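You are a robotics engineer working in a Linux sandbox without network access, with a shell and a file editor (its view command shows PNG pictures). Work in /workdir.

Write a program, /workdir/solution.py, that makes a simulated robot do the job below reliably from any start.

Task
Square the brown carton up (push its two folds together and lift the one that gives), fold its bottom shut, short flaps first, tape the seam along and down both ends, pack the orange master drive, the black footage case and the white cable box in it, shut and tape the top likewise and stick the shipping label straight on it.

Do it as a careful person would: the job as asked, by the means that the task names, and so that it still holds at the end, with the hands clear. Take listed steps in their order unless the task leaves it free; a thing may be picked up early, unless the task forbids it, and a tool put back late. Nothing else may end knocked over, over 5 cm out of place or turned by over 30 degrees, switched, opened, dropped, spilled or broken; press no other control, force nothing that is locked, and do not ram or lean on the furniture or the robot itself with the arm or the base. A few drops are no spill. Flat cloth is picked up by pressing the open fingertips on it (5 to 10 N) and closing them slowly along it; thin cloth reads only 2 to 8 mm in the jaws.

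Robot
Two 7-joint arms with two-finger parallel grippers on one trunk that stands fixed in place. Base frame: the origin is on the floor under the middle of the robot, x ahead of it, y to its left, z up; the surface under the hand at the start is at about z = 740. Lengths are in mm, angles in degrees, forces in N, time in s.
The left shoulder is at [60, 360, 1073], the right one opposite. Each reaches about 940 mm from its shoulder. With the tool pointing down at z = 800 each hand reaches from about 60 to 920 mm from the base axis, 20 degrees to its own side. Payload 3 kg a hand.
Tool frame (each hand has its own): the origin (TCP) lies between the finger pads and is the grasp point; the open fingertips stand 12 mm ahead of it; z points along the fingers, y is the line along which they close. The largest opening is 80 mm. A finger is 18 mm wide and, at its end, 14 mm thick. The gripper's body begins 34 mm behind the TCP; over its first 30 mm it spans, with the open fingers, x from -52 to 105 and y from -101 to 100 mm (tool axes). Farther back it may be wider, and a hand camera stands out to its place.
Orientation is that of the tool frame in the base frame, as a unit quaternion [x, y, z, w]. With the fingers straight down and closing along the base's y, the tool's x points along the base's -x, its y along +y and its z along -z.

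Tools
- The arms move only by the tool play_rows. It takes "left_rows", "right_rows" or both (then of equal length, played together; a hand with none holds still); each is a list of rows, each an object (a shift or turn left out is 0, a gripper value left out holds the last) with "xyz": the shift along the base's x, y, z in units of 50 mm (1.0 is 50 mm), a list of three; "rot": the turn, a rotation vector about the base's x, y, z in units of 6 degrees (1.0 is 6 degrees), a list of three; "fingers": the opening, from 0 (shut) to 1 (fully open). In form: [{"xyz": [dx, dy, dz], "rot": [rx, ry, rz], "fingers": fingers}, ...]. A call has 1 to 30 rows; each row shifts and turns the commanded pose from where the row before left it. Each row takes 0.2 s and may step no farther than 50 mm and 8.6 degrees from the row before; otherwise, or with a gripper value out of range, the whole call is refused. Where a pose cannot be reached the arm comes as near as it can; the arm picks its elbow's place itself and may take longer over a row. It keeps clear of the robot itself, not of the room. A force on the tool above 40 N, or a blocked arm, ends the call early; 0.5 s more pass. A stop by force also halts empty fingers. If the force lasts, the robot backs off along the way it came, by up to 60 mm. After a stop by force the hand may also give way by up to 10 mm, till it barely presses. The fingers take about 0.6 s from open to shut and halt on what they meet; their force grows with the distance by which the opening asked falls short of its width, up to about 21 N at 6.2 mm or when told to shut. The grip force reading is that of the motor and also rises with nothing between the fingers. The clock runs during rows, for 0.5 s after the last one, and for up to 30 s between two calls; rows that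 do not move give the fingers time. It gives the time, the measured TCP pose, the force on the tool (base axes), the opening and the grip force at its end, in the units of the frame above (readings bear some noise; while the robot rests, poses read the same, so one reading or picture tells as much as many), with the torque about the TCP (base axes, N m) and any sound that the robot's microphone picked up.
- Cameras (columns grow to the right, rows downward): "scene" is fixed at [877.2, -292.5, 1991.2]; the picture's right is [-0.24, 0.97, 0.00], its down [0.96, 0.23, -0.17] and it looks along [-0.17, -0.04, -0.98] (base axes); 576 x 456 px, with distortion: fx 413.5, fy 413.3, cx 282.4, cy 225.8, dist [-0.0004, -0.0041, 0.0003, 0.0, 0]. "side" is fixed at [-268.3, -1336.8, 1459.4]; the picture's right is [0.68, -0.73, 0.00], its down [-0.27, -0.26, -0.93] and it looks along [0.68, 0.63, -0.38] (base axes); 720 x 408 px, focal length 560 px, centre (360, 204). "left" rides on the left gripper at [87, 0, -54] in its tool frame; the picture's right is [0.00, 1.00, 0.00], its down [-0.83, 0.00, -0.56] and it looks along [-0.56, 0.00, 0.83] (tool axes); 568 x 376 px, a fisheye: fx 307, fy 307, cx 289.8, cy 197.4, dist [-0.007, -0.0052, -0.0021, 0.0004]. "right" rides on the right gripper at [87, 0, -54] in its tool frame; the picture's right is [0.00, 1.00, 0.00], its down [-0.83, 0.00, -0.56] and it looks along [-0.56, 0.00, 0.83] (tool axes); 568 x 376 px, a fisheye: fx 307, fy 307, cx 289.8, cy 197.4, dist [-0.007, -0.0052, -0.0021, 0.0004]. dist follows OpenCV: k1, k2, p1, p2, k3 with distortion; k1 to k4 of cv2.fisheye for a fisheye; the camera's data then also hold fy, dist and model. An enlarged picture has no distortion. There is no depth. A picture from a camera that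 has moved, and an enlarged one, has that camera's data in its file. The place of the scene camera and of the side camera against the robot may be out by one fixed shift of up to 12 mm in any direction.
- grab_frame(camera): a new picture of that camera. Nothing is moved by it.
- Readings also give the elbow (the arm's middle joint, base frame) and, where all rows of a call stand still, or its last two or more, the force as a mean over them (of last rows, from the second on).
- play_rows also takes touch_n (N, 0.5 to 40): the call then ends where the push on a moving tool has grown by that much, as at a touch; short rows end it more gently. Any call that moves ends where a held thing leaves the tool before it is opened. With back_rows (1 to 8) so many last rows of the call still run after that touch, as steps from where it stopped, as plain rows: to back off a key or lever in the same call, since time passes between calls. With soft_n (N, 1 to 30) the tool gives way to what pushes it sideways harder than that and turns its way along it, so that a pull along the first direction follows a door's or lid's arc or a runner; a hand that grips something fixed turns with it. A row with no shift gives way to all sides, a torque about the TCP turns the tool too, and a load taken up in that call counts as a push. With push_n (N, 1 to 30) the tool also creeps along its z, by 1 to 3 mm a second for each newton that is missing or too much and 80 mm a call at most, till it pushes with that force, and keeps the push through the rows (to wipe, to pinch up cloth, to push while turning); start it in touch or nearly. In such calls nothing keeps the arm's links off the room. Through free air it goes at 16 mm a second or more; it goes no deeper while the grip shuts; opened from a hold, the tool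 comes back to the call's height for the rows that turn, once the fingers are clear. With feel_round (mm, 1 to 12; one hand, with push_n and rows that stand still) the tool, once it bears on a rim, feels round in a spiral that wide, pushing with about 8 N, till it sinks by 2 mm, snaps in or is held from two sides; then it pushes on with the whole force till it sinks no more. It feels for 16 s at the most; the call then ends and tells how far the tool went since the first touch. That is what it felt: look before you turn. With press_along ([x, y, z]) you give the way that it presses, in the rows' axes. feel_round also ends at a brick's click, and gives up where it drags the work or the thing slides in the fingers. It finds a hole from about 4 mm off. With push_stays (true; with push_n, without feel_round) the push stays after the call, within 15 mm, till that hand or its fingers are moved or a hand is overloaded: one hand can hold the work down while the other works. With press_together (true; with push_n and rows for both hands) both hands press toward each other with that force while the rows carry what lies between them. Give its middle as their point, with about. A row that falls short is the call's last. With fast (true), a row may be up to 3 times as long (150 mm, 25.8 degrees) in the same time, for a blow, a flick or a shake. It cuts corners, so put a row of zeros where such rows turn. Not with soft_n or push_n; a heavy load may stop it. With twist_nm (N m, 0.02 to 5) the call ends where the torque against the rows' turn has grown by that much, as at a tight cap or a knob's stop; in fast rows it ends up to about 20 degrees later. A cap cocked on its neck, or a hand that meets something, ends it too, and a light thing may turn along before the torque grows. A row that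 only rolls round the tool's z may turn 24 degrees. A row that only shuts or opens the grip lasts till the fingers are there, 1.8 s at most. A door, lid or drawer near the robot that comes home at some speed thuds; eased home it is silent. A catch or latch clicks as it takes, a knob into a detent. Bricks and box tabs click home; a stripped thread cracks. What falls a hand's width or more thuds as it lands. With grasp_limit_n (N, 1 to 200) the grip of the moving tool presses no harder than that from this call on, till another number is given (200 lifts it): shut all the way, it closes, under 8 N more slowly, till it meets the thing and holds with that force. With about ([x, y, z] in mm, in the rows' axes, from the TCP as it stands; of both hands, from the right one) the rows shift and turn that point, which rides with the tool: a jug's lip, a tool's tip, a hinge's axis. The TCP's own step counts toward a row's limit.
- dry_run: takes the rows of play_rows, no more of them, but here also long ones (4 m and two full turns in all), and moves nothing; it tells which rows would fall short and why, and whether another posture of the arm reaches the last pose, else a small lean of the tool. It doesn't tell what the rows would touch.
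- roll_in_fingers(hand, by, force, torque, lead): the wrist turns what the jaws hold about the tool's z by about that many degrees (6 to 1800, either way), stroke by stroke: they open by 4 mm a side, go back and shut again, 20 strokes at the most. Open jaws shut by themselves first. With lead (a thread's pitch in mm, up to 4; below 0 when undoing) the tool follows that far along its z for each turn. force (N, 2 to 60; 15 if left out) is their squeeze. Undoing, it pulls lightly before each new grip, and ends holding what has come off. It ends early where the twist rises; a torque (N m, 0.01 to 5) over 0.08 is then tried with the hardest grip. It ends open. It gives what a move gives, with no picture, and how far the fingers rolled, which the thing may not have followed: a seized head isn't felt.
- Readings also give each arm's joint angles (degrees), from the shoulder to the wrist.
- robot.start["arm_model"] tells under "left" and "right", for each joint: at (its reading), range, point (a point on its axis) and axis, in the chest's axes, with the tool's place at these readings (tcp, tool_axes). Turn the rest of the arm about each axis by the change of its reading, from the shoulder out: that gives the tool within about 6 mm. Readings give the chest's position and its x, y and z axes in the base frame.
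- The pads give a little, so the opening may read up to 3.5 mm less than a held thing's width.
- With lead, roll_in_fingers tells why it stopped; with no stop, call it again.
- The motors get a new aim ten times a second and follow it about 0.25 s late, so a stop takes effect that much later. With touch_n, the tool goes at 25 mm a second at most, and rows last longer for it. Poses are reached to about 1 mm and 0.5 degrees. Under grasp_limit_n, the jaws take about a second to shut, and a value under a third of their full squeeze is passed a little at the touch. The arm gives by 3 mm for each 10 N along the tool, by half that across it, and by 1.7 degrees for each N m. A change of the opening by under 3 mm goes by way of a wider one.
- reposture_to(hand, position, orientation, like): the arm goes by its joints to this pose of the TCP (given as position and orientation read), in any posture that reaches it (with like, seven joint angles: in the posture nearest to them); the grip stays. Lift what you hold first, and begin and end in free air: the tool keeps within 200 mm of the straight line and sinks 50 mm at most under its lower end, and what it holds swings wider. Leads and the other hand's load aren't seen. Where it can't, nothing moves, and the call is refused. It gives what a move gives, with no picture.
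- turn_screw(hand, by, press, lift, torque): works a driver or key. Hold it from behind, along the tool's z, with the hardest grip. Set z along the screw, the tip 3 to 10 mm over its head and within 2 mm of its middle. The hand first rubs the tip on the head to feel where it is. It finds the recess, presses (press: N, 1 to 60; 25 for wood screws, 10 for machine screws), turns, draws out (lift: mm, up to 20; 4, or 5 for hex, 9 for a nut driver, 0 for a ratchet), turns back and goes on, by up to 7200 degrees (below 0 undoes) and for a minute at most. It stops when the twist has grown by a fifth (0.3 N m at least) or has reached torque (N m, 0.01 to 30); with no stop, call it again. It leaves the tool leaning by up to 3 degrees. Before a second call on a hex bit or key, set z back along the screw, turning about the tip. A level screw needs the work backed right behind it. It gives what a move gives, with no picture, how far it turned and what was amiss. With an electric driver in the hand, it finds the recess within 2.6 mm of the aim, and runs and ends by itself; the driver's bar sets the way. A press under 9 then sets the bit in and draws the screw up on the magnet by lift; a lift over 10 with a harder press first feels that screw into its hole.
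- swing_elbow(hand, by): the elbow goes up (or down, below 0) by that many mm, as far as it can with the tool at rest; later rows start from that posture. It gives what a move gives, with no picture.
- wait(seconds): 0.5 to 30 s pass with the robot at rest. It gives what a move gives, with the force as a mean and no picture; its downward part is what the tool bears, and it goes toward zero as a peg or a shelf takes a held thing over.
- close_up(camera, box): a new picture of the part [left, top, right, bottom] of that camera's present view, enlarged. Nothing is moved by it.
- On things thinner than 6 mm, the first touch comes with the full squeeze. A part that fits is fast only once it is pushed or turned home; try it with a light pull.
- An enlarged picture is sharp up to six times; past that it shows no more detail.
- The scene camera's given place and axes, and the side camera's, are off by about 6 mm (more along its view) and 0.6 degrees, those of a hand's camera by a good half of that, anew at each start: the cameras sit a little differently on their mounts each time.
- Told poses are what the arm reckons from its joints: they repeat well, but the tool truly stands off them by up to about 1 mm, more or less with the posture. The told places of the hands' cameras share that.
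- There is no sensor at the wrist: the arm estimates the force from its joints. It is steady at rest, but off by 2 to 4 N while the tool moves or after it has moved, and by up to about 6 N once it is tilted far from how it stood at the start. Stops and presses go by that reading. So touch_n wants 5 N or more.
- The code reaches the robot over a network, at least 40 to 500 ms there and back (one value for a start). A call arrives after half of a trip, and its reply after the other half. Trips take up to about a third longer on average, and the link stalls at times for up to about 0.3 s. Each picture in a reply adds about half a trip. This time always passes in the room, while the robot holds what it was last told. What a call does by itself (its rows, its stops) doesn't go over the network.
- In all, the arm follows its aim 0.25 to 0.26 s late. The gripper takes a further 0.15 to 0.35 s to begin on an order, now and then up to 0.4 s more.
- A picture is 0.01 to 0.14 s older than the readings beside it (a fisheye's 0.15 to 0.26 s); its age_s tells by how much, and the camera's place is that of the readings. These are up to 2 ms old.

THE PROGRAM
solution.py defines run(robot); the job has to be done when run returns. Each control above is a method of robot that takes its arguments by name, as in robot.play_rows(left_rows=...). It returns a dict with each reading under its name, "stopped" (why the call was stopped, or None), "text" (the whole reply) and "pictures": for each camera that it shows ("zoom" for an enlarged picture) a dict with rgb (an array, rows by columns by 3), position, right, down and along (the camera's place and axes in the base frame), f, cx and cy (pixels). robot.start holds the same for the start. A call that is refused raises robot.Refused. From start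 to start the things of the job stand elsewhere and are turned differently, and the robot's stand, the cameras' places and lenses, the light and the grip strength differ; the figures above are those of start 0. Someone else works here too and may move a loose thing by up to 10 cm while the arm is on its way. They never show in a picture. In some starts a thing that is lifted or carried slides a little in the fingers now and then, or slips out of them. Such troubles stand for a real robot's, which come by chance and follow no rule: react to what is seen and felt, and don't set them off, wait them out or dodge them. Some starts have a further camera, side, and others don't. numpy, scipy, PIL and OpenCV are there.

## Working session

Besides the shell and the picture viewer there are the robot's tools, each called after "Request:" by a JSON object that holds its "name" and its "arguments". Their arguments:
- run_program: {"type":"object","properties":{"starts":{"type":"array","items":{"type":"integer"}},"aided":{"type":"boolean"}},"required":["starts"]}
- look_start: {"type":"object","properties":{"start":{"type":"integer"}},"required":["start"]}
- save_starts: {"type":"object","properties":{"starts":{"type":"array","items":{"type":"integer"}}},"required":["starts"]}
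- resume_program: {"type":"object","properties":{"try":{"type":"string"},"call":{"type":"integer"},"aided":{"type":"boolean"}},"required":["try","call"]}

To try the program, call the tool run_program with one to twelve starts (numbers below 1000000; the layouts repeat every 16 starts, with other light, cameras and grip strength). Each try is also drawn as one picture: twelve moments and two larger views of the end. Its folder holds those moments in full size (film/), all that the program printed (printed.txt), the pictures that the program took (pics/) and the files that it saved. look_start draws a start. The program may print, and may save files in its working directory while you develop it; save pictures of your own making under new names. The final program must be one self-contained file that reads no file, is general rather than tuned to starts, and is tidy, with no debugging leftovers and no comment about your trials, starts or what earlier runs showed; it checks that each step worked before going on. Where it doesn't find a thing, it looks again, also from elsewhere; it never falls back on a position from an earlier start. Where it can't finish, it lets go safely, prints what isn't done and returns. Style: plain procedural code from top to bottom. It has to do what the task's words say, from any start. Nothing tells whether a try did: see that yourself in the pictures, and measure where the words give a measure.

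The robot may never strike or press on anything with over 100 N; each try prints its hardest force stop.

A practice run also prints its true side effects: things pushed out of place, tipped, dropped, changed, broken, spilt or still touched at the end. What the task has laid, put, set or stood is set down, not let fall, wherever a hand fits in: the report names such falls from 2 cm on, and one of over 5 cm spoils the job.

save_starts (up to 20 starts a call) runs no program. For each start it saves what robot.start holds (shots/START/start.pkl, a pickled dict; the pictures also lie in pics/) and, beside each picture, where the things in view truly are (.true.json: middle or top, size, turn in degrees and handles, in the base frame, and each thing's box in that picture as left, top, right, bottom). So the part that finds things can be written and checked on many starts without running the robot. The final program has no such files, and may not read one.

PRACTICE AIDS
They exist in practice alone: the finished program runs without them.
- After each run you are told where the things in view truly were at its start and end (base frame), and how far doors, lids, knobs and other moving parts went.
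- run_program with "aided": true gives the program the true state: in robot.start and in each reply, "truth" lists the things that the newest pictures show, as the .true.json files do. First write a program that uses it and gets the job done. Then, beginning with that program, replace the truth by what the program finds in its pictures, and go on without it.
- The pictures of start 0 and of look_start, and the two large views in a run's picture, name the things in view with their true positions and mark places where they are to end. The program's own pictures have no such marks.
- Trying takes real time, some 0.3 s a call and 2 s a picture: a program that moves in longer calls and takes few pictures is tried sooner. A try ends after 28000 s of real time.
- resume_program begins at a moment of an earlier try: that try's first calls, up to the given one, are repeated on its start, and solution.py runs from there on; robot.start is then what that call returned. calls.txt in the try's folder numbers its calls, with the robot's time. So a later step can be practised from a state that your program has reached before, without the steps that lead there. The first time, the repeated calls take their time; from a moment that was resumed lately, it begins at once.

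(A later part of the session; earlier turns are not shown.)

```bash
cd /workdir && ls src && cat src/f_tape.py
```

```text
a_base.py
b_motion.py
c_vision.py
d_find.py
dbg.py
e_carton.py
extra.py
f_tape.py
g_pack.py
h_label.py
z_run.py


# ---------------------------------------------------------------- taping

def overturn(pose, most=120):
    """By how much the pose would take the right hand's last joint more than so far from its middle."""
    return wrist_turn('right', pose) - np.clip(wrist_turn('right', pose), -most, most)


def wrist(pose):
    """Where the right forearm ends with the hand at the pose."""
    inward = ((RIGHT_SHOULDER - pose[0]) @ pose[1])[:2]
    return pose[0] + pose[1] @ (*(88 * inward / np.linalg.norm(inward)), -210)


def overreach(pose):
    """By how much the pose is too far out for the right arm."""
    return max(np.linalg.norm(wrist(pose) - RIGHT_SHOULDER) - 690, 0)


def aloft(pose):
    """A pose within reach, above this one, that has the gun clear of the carton's flaps."""
    high = vec(*pose[0][:2], pose[0][2] + 265), pose[1]
    return moved(high, -1.3 * overreach(high) * X)


def gun_grips(stance):
    """Grips that keep the hand's body off the gun: point and rotation in its axes, width, and whether the grip bears it."""
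    for turn, lean, tilt in product(range(0, 360, 45), range(-45, 46, 15), (-12, 0, 12)):
        rotation = gun_axes(stance).T @ rot(X, tilt) @ rot(Y, lean) @ rot(Z, turn) @ DOWN
        places = [(KNOB, 23, False)] if stance == READY and lean == tilt == 0 else []
        if turn % 180 == 0 and stance[1]:
            places += [(ROLL - 36 * rotation[:, 2], 58, True), (ROLLER, 58, False), (HANDLE, 26, False)]
        elif turn % 180 == 0 and stance == READY:
            places += [(0 * X, 23, True), (BUTT, 23, False)]
        elif turn == 180:
            places += [(BUTT, 23, True), (ROLLER - 14 * Z, 30, False)]
        for point, width, bears in places:
            x, _, z = ((np.vstack(gun_parts()) - point) @ rotation).T
            if not np.any((z < -32 - 0.13 * np.abs(x)) & (x > -55) & (x < 115)):
                yield point, rotation, width, bears


def on_gun(spot, stance, grip):
    return pose_at(spot, gun_points(stance, grip[0]) + (ground(spot) - MAT) * Z, gun_axes(stance) @ grip[1])


def tow_gun():
    """Pulls the pinched gun off the carton and toward its place."""
    away, home = state['gun'] - state['carton'], state['gun place'] - state['gun']
    shift('right', vec(*away[:2], 0) * 20 / np.linalg.norm(away[:2]), step=8)
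    shift('right', vec(*home[:2], 0) * min(1, 150 / np.linalg.norm(home[:2])), step=12)


def flip_gun():
    """Lifts the upturned gun by its handle's end until it hangs, stands it on its nose, and lays it down right side up."""
    def arc(spot, rotation, angle, length):
        return pose_at(spot, BUTT + (300 * (1 - cos(angle)), 0, MAT + 25 * cos(angle) + length * sin(angle)), rotation)

    place = state['gun place'] - (70, 0, 0)
    go('right', *(arc(state['gun'], rot(Y, -12) @ rot(Z, 180) @ DOWN, angle, 345) for angle in (15, 30, 45, 60, 70)), step=15)
    go('right', arc(place, rot(Y, -35) @ DOWN, 75, 320), step=15, turn=4)
    note('hangs', 'r', q=True); dbg_side()  #D
    touch('right', -55 * Z, step=2)
    length = measured('right')[0][2] - MAT
    note('stands', 'r', q=True); dbg_side()  #D
    go('right', *(arc(place, rot(Y, -0.45 * angle) @ DOWN, angle, length) for angle in range(70, -1, -10)), step=12)


def carry_gun(stance, grip):
    """Lifts the gun and sets it down at its place, turned as nearly as the wrist allows. From on edge, it is left to tip over."""
    level, leaning, place = (stance[0], 0), (stance[0] / 2, 0), state['gun place']
    end = vec(*at(place, 35 * (stance != READY) * Y)[:2], place[2] + 180 * (stance == ON_BACK))
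    end[2] += overturn(on_gun(end, level, grip))
    end[0] -= 1.3 * overreach(on_gun(end, leaning, grip))
    last = on_gun(end, leaning, grip)
    go('right', moved(state['aim']['right'], 130 * Z), aloft(state['aim']['right']), step=25)
    swing_to('right', aloft(on_gun(end, level, grip)))
    go('right', moved(last, 150 * Z), moved(last, 20 * Z), step=25, turn=6)
    touch('right', -20 * Z, step=1.5)


def fetch_gun(stance):
    """Takes a dropped gun where the hand has most room. Carries it to its place if that grip bears it, else tows it."""
    blocks = fixtures()[:2] + item_blocks() + [carton_block(state['carton']), (state['mat'], 2000, 2000, MAT - 8)]

    def merit(grip):
        pose, home = on_gun(state['gun'], stance, grip), on_gun(state['gun place'], stance, grip)
        forearm = np.linspace(wrist(pose), RIGHT_SHOULDER + 300 * Z, 20)
        room = min(clearance(hand_points(pose, grip[2] + 22), blocks), clearance(forearm, blocks) - 55, 14)
        strain = overreach(moved(pose, 130 * Z)) / 2 + abs(overturn(pose, 150)) + 8 * np.hypot(*pose[1][:2, 2])
        repeats = sum(np.linalg.norm(leg(earlier, pose)) < 15 for earlier in state['tried'])
        return room - strain - 6 * repeats - (abs(overturn(home)) / 20 if grip[3] else 8)

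    grip = max(gun_grips(stance), key=merit)
    first, (_, _, width, bears) = on_gun(state['gun'], stance, grip), grip
    dbg('fetch', stance, fm(grip[0]), 'z' + fm(first[1][:, 2], 1), f"turn {wrist_turn('right', first):.0f}", round(merit(grip)))  #D
    require(merit(grip) > -20, 'the hand cannot get at the tape gun')
    state['tried'].append(first)
    move(gate('right'), step=49, grip=width + 22)
    swing_to('right', aloft(first))
    go('right', moved(first, 130 * Z), step=25)
    touch('right', -130 * Z, step=5, push=12)
    require(measured('right')[0][2] - first[0][2] < 10, 'the hand met something on its way to the tape gun')
    if bears:
        grasp('right', 'tape gun', width, width + 22)
        if stance == UPSIDE_DOWN:
            flip_gun()
        else:
            carry_gun(stance, grip)
        del state['held']['right']
    else:
        fingers(0, 'right')
        tow_gun()
    note('set', 'r', q=True)  #D
    fingers(width + 22, 'right')
    shift('right', -45 * state['aim']['right'][1][:, 2], step=5)
    go('right', aloft(state['aim']['right']), may_stop=True)


def ready_gun(shapes):
    """Finds the carton and the tape gun. A dropped gun is laid back as it lay."""
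    for _ in range(6):
        find_carton(*shapes)
        stance = find_gun()
        if 'tape gun' not in state['lifted']:
            state['gun place'] = state['gun']
        offset = state['gun'] - state['gun place']
        if stance == READY and np.linalg.norm(offset[:2]) < 25 and abs(wrap(offset[2])) < 10:
            state['tried'].clear()
            return state['lifted'].discard('tape gun')
        fetch_gun(stance)
    raise Unfinished('the tape gun could not be laid ready')


def take_gun():
    """Grasps the handle with one finger up against the roll, which keeps the gun from turning in the jaws."""
    def on_handle(x, height=0):
        return pose_at(state['gun'], (x, 0, GUN_Z + height), DOWN)

    move(gate('right'), {'right': on_handle(-3, 200)}, {'right': on_handle(-3, 50)}, grip=46)
    check_unmoved('tape gun')
    go('right', on_handle(-3), step=12)
    fingers(28, 'right')
    go('right', on_handle(GUN_GRIP + 3), step=2)
    grasp('right', 'tape gun', 23, 46)
    state['held']['right']['pose'] = pose_at(state['gun place'], (GUN_GRIP - 1, 0, GUN_Z), DOWN)
    state['lifted'].add('tape gun')
    dbg_gun()  #D
    position, rotation = on_handle(GUN_GRIP, 120)
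    go('right', (position, rotation), (vec(540, position[1], GUN_Z + 330), rotation), step=30)


def run_tape(spot, top):
    """Holds the long flaps shut with the left hand, and rolls tape up the far end, along the seam and down the near end."""
    end, along, reach = HALF_LONG + CARD, rot(Z, spot[2]) @ X, ROLLER - GUN_GRIP * X
    on_both = pose_at(spot, *by_tips(vec(-68, 0, top + 4.5), rot(Z, -35) @ rot(Y, -30) @ DOWN))
    on_one = pose_at(spot, *by_tips(vec(0, 70, top + 4), rot(X, -26) @ rot(Z, -90) @ DOWN))

    def gun_pose(x, z, lean, y=-5):
        """The pose that has the roller's axle at x along the seam and z above the top, the handle leaning toward the robot."""
        axes = rot(Y, -lean) @ np.column_stack([-Z, X, -Y])
        return pose_at(spot, vec(x, y, top + z) - axes @ reach, axes @ DOWN)

    def roller(*stages, **options):
        if DETAIL: return dbg_roller(stages, options, gun_pose, spot, top, reach)  #D
        go('right', *(gun_pose(*stage) for stage in stages), **options)

    move(gate('left'), step=49, grip=76)
    reposture('left', moved(on_both, 150 * Z), (45, 30, 10, 85, -35, 45, 55))
    go('left', moved(on_both, 70 * Z))
    check_unmoved('carton')
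    go('left', moved(on_both, -8.5 * Z), step=6)
    note('held', 'l', q=True)  #D
    take_gun()

    # Press the roller on the far end until the tape is heard to run, then go up that end and halfway along the seam.
    roller((-20, 70, 0, -180), (60, 50, 0), (end + 10, 35, 0), (end + 32, 10, -4), (end + 24, -44, -4), step=25, turn=6)
    state['heard'] = ''
    for depth in (7, 14, 22, 32):
        roller((end - depth, -44, -4), (end - depth, -35, -4), step=3)
        if 'rip' in state['heard']:
            break
    note(f'pressed {depth}', q=True)  #D
    require('rip' in state['heard'], 'the tape did not take on the far end')
    roller((end - depth, -14, -4), (end + 8, -6, -2), step=4)
    roller((end + 13, 6, 12), (end + 12, 9, 30), (end, 16, 35), step=4, turn=4)
    note('free', 'r')  #D
    downward = dict(push_n=10, press_along=[0, 0, -1])
    roller((end - 14, 7, 35), (end - 35, 7, 30), (end - 65, 10, 12), step=4, turn=3)
    roller((15, 10, 12), step=4, **downward)
    note('mid', 'r')  #D

    # The left hand makes way. The hand's height on the rest of the seam tells how far the roller stands out of the jaws.
    go('left', moved(on_both, 40 * Z), moved(on_both, rot(Z, spot[2]) @ (-20, 90, 50)), moved(on_one, 25 * Z), step=25)
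    go('left', moved(on_one, -8 * Z), step=3)
    note('side', q=True)  #D
    roller((6 - end, 10, 12), step=4, **downward)
    reach[0] += measured('right')[0][2] - gun_pose(0, ROLLER_RADIUS, 12)[0][2]
    state['aim']['right'] = gun_pose(6 - end, ROLLER_RADIUS - 3, 12)
    note(f"top reach {reach[0]:.1f}", 'r', q=True)  #D

    # Round the corner and down the near end; once more and harder if no tape ran.
    roller((3 - end, 9, 30), (-end, 9, 45), step=10, turn=4)
    roller((-end - 6, 13, 55), (-end - 16, 5, 66), (-end - 20, -5, 88), (-end - 22, -10, 100), step=10, turn=4)
    note('near', q=True)  #D
    for again, push in enumerate((7, 10)):
        if again:
            roller((-end - 22, -44, 100), (-end - 22, -10, 100), step=5)
        state['heard'] = ''
        inward = dict(push_n=float(np.clip(push - force('right') @ along, 4, 15)), press_along=along.tolist())
        rest = measured('right')[0][2] - gun_pose(0, -44, 100)[0][2]
        for stroke, step in ((2, 0.25), (rest, 4)):
            n = len(state['heard'])  #D
            shift('right', -stroke * Z, step=step, **inward)
            note(f"down {inward['push_n']:.0f} {rest:.0f} " + state['heard'][n:], 'r'); dbg_gun()  #D
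        state['aim']['right'] = measured('right')
        if 'rip' in state['heard']:
            break
    state['begun'].add('tape')
    wall = (measured('right')[0] - gun_pose(0, -45, 100)[0]) @ along

    # Tip the gun until its blade cuts the tape.
    state['heard'] = ''
    roller((wall - 1, -45, 87), (wall - 1, -45, 73), (wall, -45, 60), step=10, turn=4)
    for depth, lean in ((2, 45), (4, 38), (6, 30)):
        if 'snap' not in state['heard']:
            roller((wall + depth, -45, lean), step=10, turn=4)
            note(f'cut {lean} wall {wall + end:.1f}', 'r')  #D
    roller((wall - 35, -46, 40), step=6)
    roller((wall - 40, 40, 28), (-100, 30, 0, -220), step=30, turn=6)
    dbg('rips', state['heard'].count('rip'), 'snaps', state['heard'].count('snap'))  #D
    shift('left', vec(0, 40, 100))
    shift('left', vec(0, 250, 100), may_stop=True)
    put_back('right')
    state['lifted'].discard('tape gun')


def is_taped(top):
    """Looks with the right hand's camera whether the tape runs all along the seam and down both ends."""
    def view_from(x, height, yaw, point, radius):
        pose = pose_at(spot, (x, 0, top + height), rot(Z, yaw) @ DOWN)
        swing_to('right', moved(pose, (150 - height) * Z))
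        go('right', pose)
        view = look_closer(look('right'), at(spot, point), radius)
        shift('right', (150 - height) * Z, may_stop=True)
        return view

    spot, contrasts = lengthwise(), []
    along = tape_contrast(look(), seam_places(top), X)
    move(gate('right'), step=49, grip=80)
    if along.min() < 0.1:
        along = np.maximum(along, tape_contrast(view_from(-60, 170, 0, top * Z, 130), seam_places(top), X))
    for end in (-1, 1):
        place = vec(end * (HALF_LONG + CARD), 0, top - 28)
        contrasts += [*tape_contrast(view_from(150 * end, 30, 75 * (end + 1), place, 70), [place], Z)]
    dbg(f'   tape end -1 {contrasts[0]:.2f} along {along.min():.2f}\n   tape end 1 {contrasts[1]:.2f}')  #D
    return min(*along, *contrasts) > 0.05


def tape_seam(middle):
    top, shapes = middle + LONG_CREASE + CARD / 2, [standing_shape(middle, 90, angle) for angle in (90, SPRUNG_ANGLE)]
    ready_gun(shapes)
    if 'tape' in state['begun'] and is_taped(top):
        return
    if not near(state['carton'], taping_spot(middle), 15, 6):
        shove_carton(middle, taping_spot(middle))
        find_carton(*shapes)
    park()
    run_tape(lengthwise(), top)
    find_carton(*shapes)
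    require(is_taped(top), 'the tape does not run along the seam and down both ends')
```

```bash
cd /workdir && cat src/extra.py; grep " R \|pressed\|grasp\|top reach" runs/077_start180/log.txt | cut -c1-220 | head -90
```

```text
DETAIL = True
def dbg_roller(stages, options, gun_pose, spot, top, reach):
    fine = options['step'] < 20 and stages[0][0] > 0
    if 'push_n' in options and stages[0][0] > 0: stages = [(37, 10, 12), stages[0]]
    if not fine: return go('right', *(gun_pose(*s) for s in stages), **options)
    for st in stages:
        n = len(state['heard']); x, z, lean = st[:3]
        go('right', gun_pose(*st), **options); r = state['reply']
        p, R = measured('right'); g = within(spot, p + R @ DOWN.T @ reach) - top * Z
        T = D['truth']; sk = [f"{T[k]['now']:.1f}" for k in ('brown carton right wall', 'brown carton left wall') if k in D['fresh']][:1]
        dbg(f" R {x - 123.6:.0f},{z},{lean} d{g[0] - x:.1f},{g[2] - z:.1f} F{fm((force('right') @ rot(Z, spot[2]))[::2])} T{(vec(*r['right_wrist_torque']) @ rot(Z, spot[2]))[1]:.2f} o{opening('right'):.1f}", dbg_gun(False), 'sk', *sk, state['heard'][n:])
[124] grasp |r 682,-590,768 F-2,-1,-1 o22 bb90 fb90 lb91 rb91 
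 R -7,-44,-4 d7.0,-2.5 F7,-1 T-1.21 o22.6 g29,18,4 a3,-1 sk 87.7 rip
 R -7,-35,-4 d6.5,-2.8 F6,-3 T-1.21 o22.6 g28,18,4 a3,-1 sk 87.7 
[130] pressed 7 |l 538,-275,948 d-1,-2,9 F-3,3,16 o75 q47,41,9,84,-38,32,56 |r 774,-242,1061 e2.1 F7,-2,-3 o23 q-25,55,29,66,62,95,67 bb90 fb90 lb91 rb91 rw88 rip1
 R -7,-14,-4 d5.9,-2.0 F6,-4 T-1.13 o22.6 g28,19,4 a3,-1 sk 87.7 rip
 R 8,-6,-2 d-0.5,-0.7 F0,-2 T-0.25 o22.0 g29,18,4 a0,-1 sk 87.7 
 R 13,6,12 d-1.8,-0.9 F-0,-1 T0.09 o22.0 g30,18,3 a1,-1 sk 87.7 
 R 12,9,30 d-2.1,-1.5 F2,-1 T0.07 o22.0 g30,17,4 a-0,-1 sk 87.7 
 R 0,16,35 d-2.0,-1.1 F1,-0 T0.04 o22.0 g30,18,4 a0,-1 sk 87.7 
 R -14,7,35 d4.8,4.7 F5,7 T-0.91 o22.3 g29,18,3 a1,-1 sk 87.7 rip
 R -35,7,30 d3.0,4.1 F3,8 T-0.69 o22.6 g29,19,4 a3,-1 sk 87.7 
 R -65,10,12 d3.2,4.0 F1,16 T-0.62 o23.2 g29,19,4 a4,-1 sk 87.7 rip
 R -87,10,12 d-0.3,4.6 F4,5 T-0.28 o22.0 g29,17,4 a0,0 sk 87.7 rip
 R -109,10,12 d-0.3,4.5 F4,6 T-0.22 o22.0 g29,18,4 a0,0 sk 87.7 
[144] top reach 169.6 |r 496,-291,1118 d0,-3,3 F2,-2,7 o22 q-50,4,31,130,68,109,31 bb90 fb90 lb91 rb91 rw88 rip5
[231] grasp |r 684,-593,768 F-2,-1,1 o22 bb90 fb90 lb91 rb91 
 R -7,-44,-4 d6.9,-1.8 F8,-1 T-1.26 o22.6 g28,18,4 a2,-1 sk 90.2 rip
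 R -7,-35,-4 d5.6,-1.8 F6,-2 T-1.15 o22.6 g28,19,5 a2,-1 sk 90.2 
[237] pressed 7 |l 544,-270,948 d-1,-1,9 F-2,2,14 o76 q47,41,8,85,-37,32,55 |r 779,-234,1062 e1.9 F6,-1,-2 o23 q-24,57,29,63,61,95,68 bb90 fb90 lb91 rb91 rw90 rip1
 R -7,-14,-4 d5.5,-2.5 F4,-2 T-1.01 o22.6 g28,18,5 a3,-1 sk 90.2 rip
 R 8,-6,-2 d-0.6,-1.2 F-1,-2 T-0.02 o22.0 g29,18,4 a1,-1 sk 90.2 
 R 13,6,12 d-0.9,-1.5 F-0,-1 T-0.05 o22.0 g29,18,4 a1,-1 sk 90.2 
 R 12,9,30 d-1.7,-1.5 F2,-0 T-0.14 o22.0 g29,18,4 a0,-1 sk 90.2 
 R 0,16,35 d-0.3,-1.4 F0,-0 T-0.02 o22.0 g29,17,4 a-0,-1 sk 90.2 
 R -14,7,35 d6.2,3.3 F7,5 T-0.96 o22.0 g29,18,4 a1,-1 sk 90.2 rip
 R -35,7,30 d5.3,3.8 F2,9 T-0.81 o22.6 g29,19,4 a3,-1 sk 90.2 
 R -65,10,12 d3.4,3.9 F-1,14 T-0.69 o22.9 g29,19,4 a4,-1 sk 90.2 rip
 R -87,10,12 d1.6,4.5 F1,7 T-0.18 o22.0 g29,18,5 a0,-0 sk 90.2 rip
 R -109,10,12 d0.9,4.4 F1,7 T-0.31 o22.0 g29,18,4 a0,-0 sk 90.2 rip
[251] top reach 169.4 |r 503,-285,1118 d2,-0,3 F2,-1,9 o22 q-49,5,31,129,68,108,32 bb90 fb90 lb91 rb91 rw90 rip13
```

```bash
cd /workdir && cat runs/077_start180/log.txt | grep -v "^ R " | cut -c1-240 | sed -n '/\[124\]/,/\[231\]/p' | head -70
```

```text
[124] grasp |r 682,-590,768 F-2,-1,-1 o22 bb90 fb90 lb91 rb91 
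   g29,17,5 a0,0
[130] pressed 7 |l 538,-275,948 d-1,-2,9 F-3,3,16 o75 q47,41,9,84,-38,32,56 |r 774,-242,1061 e2.1 F7,-2,-3 o23 q-25,55,29,66,62,95,67 bb90 fb90 lb91 rb91 rw88 rip1
[135] free |r 666,-261,1104 d-2,-2,-1 F2,-2,-0 o22 bb90 fb90 lb91 rb91 rip2
[140] mid |r 625,-267,1118 d-2,-1,4 F4,-1,6 o22 bb90 fb90 lb91 rb91 rip5
[142] side |l 599,-190,948 d0,-1,8 F-2,1,14 o76 q11,46,40,89,-19,34,-29 |r 625,-268,1118 d-2,-1,4 F1,-1,6 o22 q-43,25,35,107,67,98,41 bb90 fb90 lb91 rb91 rw88 rip5
   [143] extra {'heard': 'snap'}
[144] top reach 169.6 |r 496,-291,1118 d0,-3,3 F2,-2,7 o22 q-50,4,31,130,68,109,31 bb90 fb90 lb91 rb91 rw88 rip5
[146] near |l 599,-191,948 d0,-1,8 F-2,2,14 o76 q11,46,40,89,-19,34,-29 |r 299,-326,929 d1,-3,1 F-0,-2,0 o22 q-57,11,23,156,45,96,-87 bb90 fb90 lb91 rb91 rw88 rip5
[147] down 8 35  |r 306,-324,928 d7,-2,2 F-5,-2,-2 o22 bb90 fb90 lb91 rb91 rw88 
   g29,17,4 a-0,0
[149] down 8 35  |r 309,-324,893 d10,-1,2 F-4,-1,0 o22 bb90 fb90 lb91 rb91 rw88 
   g30,17,5 a0,0
[152] down 9 34  |r 309,-321,926 d11,2,0 F-7,-3,0 o22 bb90 fb90 lb91 rb91 rw89 
   g29,17,4 a0,0
[154] down 9 34 rip, rip |r 312,-320,893 d14,3,1 F-7,-4,1 o22 bb90 fb90 lb91 rb91 rw90 rip2
   g29,16,4 a0,-0
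[157] cut 45 wall -8.1 |r 392,-307,1032 e1.0 F-4,-2,-1 o22 bb90 fb90 lb91 rb91 rw90 
   [158] extra {'heard': 'snap'}
[158] cut 38 wall -8.1 |r 411,-303,1043 e1.5 F-8,-5,2 o22 bb90 fb90 lb91 rb91 rw90 
rips 0 snaps 1
[173] carton 617.0,-258.6,10.4,-0.4 c0.20,0.19 yaw 11.0 
   tape end -1 0.55 along -0.02
   tape end 1 0.33
RETRY [189] Unfinished('the tape does not run along the seam and down both ends') require:120 < tape_seam:1404 < succeeds:1723
[189] then |l 151,740,1120 F-0,-1,1 o76 q-76,-30,-1,141,-0,69,-1 |r 765,-232,1083 F-1,-1,-0 q6,32,6,72,-3,77,-148 bb90 fb90 lb91 rb91 rw90 
[200] carton 617.1,-258.6,10.4,-0.3 c0.19,0.19 yaw 11.0 
   tape end -1 0.55 along -0.02
   tape end 1 0.33
[225] held |l 545,-269,948 d0,-1,9 F-1,2,15 o76 q47,41,8,85,-37,32,55 bb90 fb90 lb91 rb91 rw90 
[231] grasp |r 684,-593,768 F-2,-1,1 o22 bb90 fb90 lb91 rb91 
```

```bash
cd /workdir && for s in 170 164; do echo == $s; grep " R \|top reach" runs/077_start$s/log.txt | cut -c1-160 | head -14; done; ls runs/077_start180 runs/077_start180/pics | head -60
```

```text
== 170
 R -7,-44,-4 d8.8,-1.2 F7,-4 T-1.39 o22.4 g28,19,5 a3,-1 sk 87.7 
 R -7,-35,-4 d7.5,-1.7 F6,-7 T-1.31 o22.4 g28,19,5 a2,-1 sk 87.7 rip
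 R -7,-14,-4 d6.9,-1.5 F6,-6 T-1.27 o22.4 g28,19,5 a3,-1 sk 87.7 rip
 R 8,-6,-2 d-0.7,0.2 F-1,-5 T-0.08 o21.9 g30,18,5 a0,-1 sk 87.7 rip
 R 13,6,12 d-1.1,0.1 F-0,-5 T0.02 o21.9 g30,17,5 a0,-1 sk 87.7 
 R 12,9,30 d-1.0,-1.3 F1,-4 T-0.03 o21.9 g29,17,5 a0,-1 sk 87.7 
 R 0,16,35 d0.1,-0.5 F1,-5 T0.07 o21.9 g29,17,5 a1,-1 sk 87.7 
 R -14,7,35 d7.2,5.6 F4,4 T-1.12 o21.9 g30,17,5 a0,-1 sk 87.7 rip
 R -35,7,30 d6.3,5.2 F2,5 T-0.99 o22.2 g29,18,5 a2,-1 sk 87.7 
 R -65,10,12 d3.9,4.8 F1,10 T-0.55 o22.4 g29,18,5 a2,-1 sk 87.7 rip
 R -87,10,12 d1.9,4.9 F1,5 T-0.36 o22.2 g29,18,5 a2,-1 sk 87.7 rip
 R -109,10,12 d2.2,4.9 F2,6 T-0.36 o22.0 g29,18,5 a1,-0 sk 87.7 rip
[163] top reach 170.0 |r 475,-307,1118 d-1,0,3 e1.0 F2,-4,5 o22 q-46,4,25,129,63,114,29 bb90 fb90 lb92 rb92 rw88 rip12
== 164
 R -7,-44,-4 d9.5,-1.9 F6,-3 T-1.11 o22.5 g28,18,4 a3,-2 sk 87.7 rip
 R -7,-35,-4 d8.8,-2.1 F5,-2 T-0.90 o22.5 g28,19,4 a3,-2 sk 87.7 
 R -7,-14,-4 d8.8,-1.9 F4,-3 T-0.87 o22.5 g28,18,5 a3,-1 sk 87.7 rip
 R 8,-6,-2 d1.6,-0.8 F-1,-1 T0.14 o22.0 g30,17,4 a0,-2 sk 87.7 rip
 R 13,6,12 d-1.8,-0.9 F-3,-2 T0.33 o22.0 g30,18,4 a0,-2 sk 87.7 
 R 12,9,30 d-1.0,-0.6 F-2,-3 T0.44 o22.0 g30,17,4 a-0,-2 sk 87.7 
 R 0,16,35 d-0.1,-2.0 F-2,-1 T0.36 o22.0 g30,17,4 a0,-2 sk 87.7 
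 R -14,7,35 d6.1,5.6 F-1,10 T-0.79 o22.0 g29,17,4 a1,-2 sk 87.7 rip
 R -35,7,30 d5.5,5.2 F-1,11 T-0.66 o22.2 g29,18,4 a2,-2 sk 87.7 
 R -65,10,12 d3.7,4.6 F-0,14 T-0.12 o22.0 g29,17,4 a1,-1 sk 87.7 rip
 R -87,10,12 d1.7,4.9 F-1,5 T0.19 o22.0 g30,17,4 a1,-1 sk 87.7 rip
 R -109,10,12 d1.4,4.9 F-1,6 T0.18 o22.0 g30,17,4 a0,-2 sk 87.7 rip
[144] top reach 169.5 |r 495,-287,1118 d2,-2,3 F-0,2,8 o22 q-50,3,31,130,69,109,31 bb90 fb90 lb95 rb95 rw88 rip13
runs/077_start180:
calls.txt
film
film.png
fit004.jpg
fit020.jpg
fit021.jpg
fit022.jpg
fit023.jpg
fit024.jpg
fit025.jpg
fit026.jpg
fit048.jpg
fit049.jpg
fit065.jpg
fit066.jpg
fit084.jpg
fit095.jpg
fit111.jpg
fit112.jpg
fit113.jpg
fit173.jpg
fit200.jpg
fit201.jpg
fit275.jpg
log.txt
pics
printed.txt
solution.py
state0.pkl
state1.pkl
state2.pkl
state3.pkl
state4.pkl
state5.pkl

runs/077_start180/pics:
000_left.json
000_left.png
000_right.json
000_right.png
000_scene.json
000_scene.png
000_side.json
000_side.png
005_scene.json
005_scene.png
009_zoom.json
009_zoom.png
011_zoom.json
011_zoom.png
013_zoom.json
013_zoom.png
016_zoom.json
016_zoom.png
018_zoom.json
018_zoom.png
020_zoom.json
020_zoom.png
024_scene.json
```

```bash
cd /workdir && for s in 170 164 154 180; do echo == $s; grep "\] mid\|\] free\|\] side\|top reach\|snap" runs/077_start$s/log.txt | sed 's/|.* rip/ rip/' | cut -c1-120 | head -12; done; sed -n '138,146p' runs/077_start180/calls.txt | cut -c1-330; ls runs/077_start180/pics | grep png | awk -F_ '$1>165 && $1<215' | tr '\n' ' '
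```

```text
== 170
[154] free  rip3
[159] mid  rip7
[161] side  rip7
[163] top reach 170.0  rip12
   [172] extra {'heard': 'snap'}
rips 0 snaps 1
== 164
[135] free  rip3
[140] mid  rip7
[142] side  rip7
[144] top reach 169.5  rip13
   [153] extra {'heard': 'snap'}
rips 0 snaps 1
== 154
[154] free  rip2
[159] mid  rip6
[161] side  rip7
[163] top reach 170.3  rip12
   [171] extra {'heard': 'snap'}
rips 0 snaps 1
== 180
[135] free  rip2
[140] mid  rip5
[142] side  rip5
   [143] extra {'heard': 'snap'}
[144] top reach 169.6  rip5
   [158] extra {'heard': 'snap'}
rips 0 snaps 1
[242] free  rip2
[247] mid  rip6
[249] side  rip6
[251] top reach 169.4  rip13
   [260] extra {'heard': 'snap'}
138 306.2 s play_rows
139 308.1 s play_rows
140 310.0 s play_rows
141 313.2 s play_rows
142 316.1 s play_rows
143 322.7 s play_rows
144 324.1 s play_rows
145 327.0 s play_rows
146 332.1 s play_rows
177_right.png 179_right.png 182_right.png 184_right.png 203_scene.png 204_zoom.png 208_right.png 209_zoom.png 213_right.png 214_zoom.png 
```

```bash
cd /workdir && grep -l "" runs/0[5-7]*_start*/log.txt | while read f; do awk -v f=$f '/\] pressed/{on=1} /\] cut /{on=0} /\] down /{d=1} on&&/snap/{print f, prev, $0} {if ($0 !~ /^ /) prev=substr($0,1,22)}' $f; done | grep -v "down" | head -30
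```

```text
runs/064_start134/log.txt heard rrrrrrrrrrrrr    [163] extra {'heard': 'snap'}
runs/065_start139/log.txt [253] side |l 566,-192    [254] extra {'heard': 'snap, rip, rip, rip'}
runs/066_start156/log.txt [559] free |r 555,-297    [560] extra {'heard': 'snap, rip, rip'}
runs/073_start161/log.txt heard rrrrrrrrrrr    [197] extra {'heard': 'snap, rip'}
runs/073_start161/log.txt heard rrrrrrrrrrr    [199] extra {'heard': 'snap'}
runs/073_start161/log.txt heard rrrrrrrrrrr rips 1 snaps 2
runs/075_start160/log.txt [139] top reach 169.5     [140] extra {'heard': 'snap'}
runs/077_start180/log.txt [142] side |l 599,-190    [143] extra {'heard': 'snap'}
```

```bash
cd /workdir && python3 tools/mont.py /workdir/pics/m.png 2 x1 runs/077_start180/pics/204_zoom.png runs/077_start180/pics/209_zoom.png; grep "carton " runs/077_start180/log.txt | sed -n '1,40p' | cut -c1-140 | tail -8; grep -n "def dbg_gun" -A14 src/dbg.py; cat src/b_motion.py | sed -n '1,140p'
```

```text
[84] carton 611.6,-238.3,-78.7,0.8 c0.23,0.12 yaw -78.0 
[95] carton 612.5,-261.7,9.9,3.2 c0.20 yaw 10.0 
[111] carton 611.8,-263.2,9.9,3.3 c0.21,0.12 yaw 10.0 
[112] carton 611.8,-263.7,9.8,3.3 c0.21,0.21 yaw 10.0 
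[173] carton 617.0,-258.6,10.4,-0.4 c0.20,0.19 yaw 11.0 
[200] carton 617.1,-258.6,10.4,-0.3 c0.19,0.19 yaw 11.0 
[275] carton 615.6,-257.3,10.8,1.0 c0.21,0.20 yaw 11.0 
== 5 turn the carton over [call 291] t=590.7 real=856
89:def dbg_gun(say=True):
90-    if not DETAIL: return ''
91-    if say: look('right')
92-    t = D['truth'].get('red tape gun')
93-    if 'red tape gun' not in D['fresh']: return ''
94-    p, R = measured('right'); c, h = ((np.array(v) - p) @ R @ DOWN for v in (t['centre'], t['handles'][0]))
95-    s = f"g{fm(c)} a{np.degrees(np.arctan2(*(c - h)[1::-1])) - 10.3:.0f},{np.degrees(np.arctan2(*(c - h)[2::-2])):.0f}"
96-    if say: dbg('  ', s)
97-    return s
98-def dbg_roller(stages, options, gun_pose, spot, top, reach):
99-    for st in stages:
100-        n = len(state['heard']); x, z, lean = st[:3]
101-        go('right', gun_pose(*st), **options); r = state['reply']
102-        p, R = measured('right'); g = within(spot, p + R @ DOWN.T @ reach) - top * Z
103-        if options['step'] < 20 or st is stages[-1]:

# ---------------------------------------------------------------- moving

def call(control, **arguments):
    reply = getattr(state['robot'], control)(**arguments)
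    if control not in ('grab_frame', 'close_up'):
        state.update(reply=reply, views={})
    state['heard'] += str(reply.get('heard', ''))
    dbg_reply(control, reply)  #D
    return reply


def require(condition, trouble):
    if not condition:
        raise Unfinished(trouble)


def measured(hand):
    reply = state['reply']
    return vec(*reply[hand + '_position']), Rotation.from_quat(reply[hand + '_orientation']).as_matrix()


def force(hand):
    return vec(*state['reply'][hand + '_wrist_force'])


def opening(hand):
    return state['reply'][hand + '_opening']


def posture(hand):
    return state['reply'][hand + '_joint angles']


def moved(pose, offset):
    return pose[0] + offset, pose[1]


def by_tips(position, rotation):
    """The pose that has the fingertips at the position."""
    return position - 12 * rotation[:, 2], rotation


def raised(poses, height):
    return {hand: moved(pose, height * Z) for hand, pose in poses.items()}


def leg(start, end):
    """The shift and the rotation vector from pose to pose."""
    return end[0] - start[0], Rotation.from_matrix(end[1] @ start[1].T).as_rotvec(degrees=True)


def stride(starts, ends, step, turn):
    """How many such steps and turns it takes the hands from these poses to those."""
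    legs = [leg(starts[hand], ends[hand]) for hand in ends]
    return max(1, int(np.ceil(np.max(np.linalg.norm(legs, axis=-1) / (step, turn)))))


def part_way(start, end, part):
    offset, angle = leg(start, end)
    return start[0] + part * offset, Rotation.from_rotvec(part * angle, degrees=True).as_matrix() @ start[1]


def rows_for(hand, track, grip):
    width = {} if grip is None else {'fingers': (grip[hand] if isinstance(grip, dict) else grip) / 80}
    legs = [leg(start[hand], end[hand]) for start, end in zip([state['aim'], *track], track)]
    return [{'xyz': (offset / 50).tolist(), 'rot': (angle / 6).tolist(), **width} for offset, angle in legs]


def move(*ways, step=40, turn=8, grip=None, may_stop=False, **options):
    """Takes the hands through the ways, each a pose for every moving hand. Tells whether they got to the end.

    A row that an arm misses by only a little is passed over.
    """
    track = []
    for starts, ends in zip([state['aim'], *ways], ways):
        parts = np.linspace(0, 1, stride(starts, ends, step, turn) + 1)[1:]
        track += [{hand: part_way(starts[hand], ends[hand], part) for hand in ends} for part in parts]
    while track:
        rows = {hand + '_rows': rows_for(hand, track[:30], grip) for hand in ways[0]}
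        reply = call('play_rows', **rows, **options)
        short = next((key for key in reply if 'out of reach' in key), None)
        if reply['stopped'] or short:
            state['aim'].update({hand: measured(hand) for hand in (SIDE if reply['stopped'] else ways[0])})
            done = 0 if reply['stopped'] else int(re.search(r'\d+', reply[short])[0])
            if done and stride(state['aim'], track[done - 1], 7, 3) == 1:
                return done == len(track) or move(*track[done:], step=49, grip=grip, may_stop=may_stop, **options)
            require(may_stop, reply['stopped'] or short)
            return False
        state['aim'].update(track[:30][-1])
        track = track[30:]
    return True


def go(hand, *poses, **options):
    return move(*({hand: pose} for pose in poses), **options)


def shift(hand, offset, **options):
    return go(hand, moved(state['aim'][hand], offset), **options)


def fingers(width, *hands, **options):
    return move({hand: state['aim'][hand] for hand in hands}, grip=width, **options)


def touch(hand, offset, step=1.0, push=6):
    """Creeps by the offset at most. Tells whether the hand met something."""
    return not shift(hand, offset, step=step, touch_n=push, may_stop=True)


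def reposture(hand, pose, like):
    """Takes the hand to the pose by its joints. If the arm finds no way there, it changes its posture short of the pose."""
    for part, rise in ((1, 0), (0.8, 40), (0.5, 120)):
        stage = part_way(state['aim'][hand], pose, part)[0] + rise * Z, pose[1]
        try:
            reply = call('reposture_to', hand=hand, position=stage[0].tolist(), like=list(like),
                         orientation=Rotation.from_matrix(stage[1]).as_quat().tolist())
        except state['robot'].Refused:
            dbg(f"   [{D['n']}] NO WAY {hand} {part} {fm(stage[0])}")  #D
            continue
        state['aim'][hand] = measured(hand) if reply['stopped'] else stage
        require(not reply['stopped'], reply['stopped'])
        return part == 1 or go(hand, pose)
    raise Unfinished(f'the {hand} arm found no way')


def bearing(hand, position):
    return np.degrees(np.arctan2(position[1] - SHOULDER[hand][1], position[0] - SHOULDER[hand][0]))


def wrist_turn(hand, pose):
    """How far the last joint is from the middle of its range, with the downward hand at the pose and the elbow up."""
    yaw = np.degrees(np.arctan2(-pose[1][0, 1], pose[1][1, 1]))
    return wrap(SIDE[hand] * (yaw - bearing(hand, pose[0])) + 45)


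def swing_to(hand, pose):
    """Takes the downward hand to the pose by its joints, so that the elbow ends up high."""
    reposture(hand, pose, (-SIDE[hand] * bearing(hand, pose[0]), 15, 0, 100, 0, 60, wrist_turn(hand, pose) - 45))
```

View /workdir/pics/m.png

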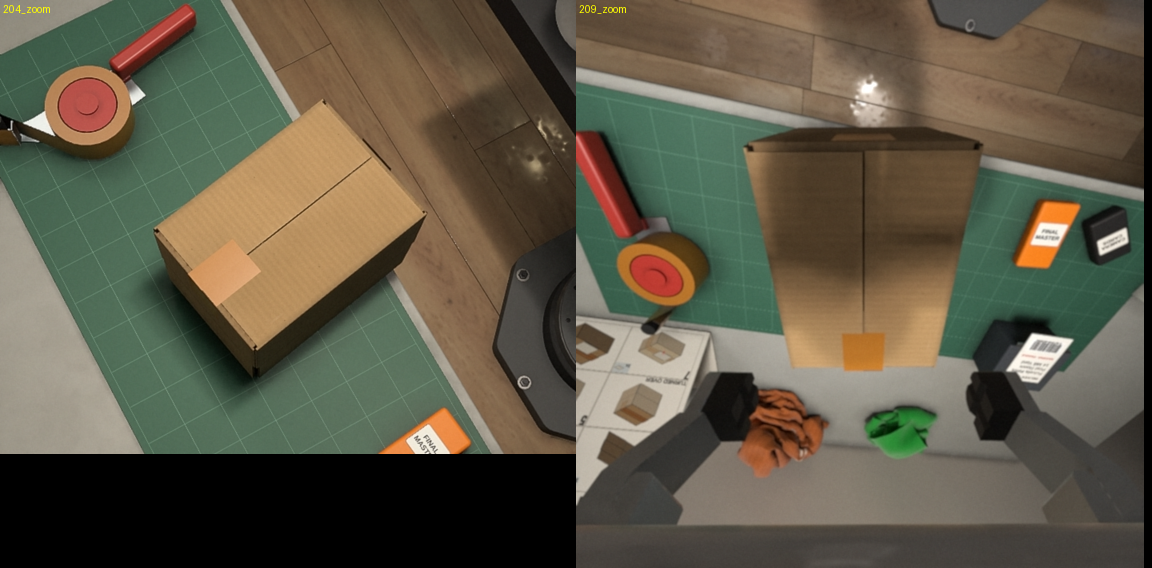

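```bash
cd /workdir; grep -n "GUN_\|ROLLER" src/a_base.py
```

```text
47:ROLLER, ROLL, KNOB, HANDLE, BUTT = np.array([[178.0, -35, 0], [73, 25, 0], [73, 25, 40], [-49.5, 0, 0], [-89, 0, -2]])
48:ROLLER_RADIUS, ROLL_RADIUS, GUN_GRIP, GUN_Z = 12.0, 54.0, 11.0, 768.0
```

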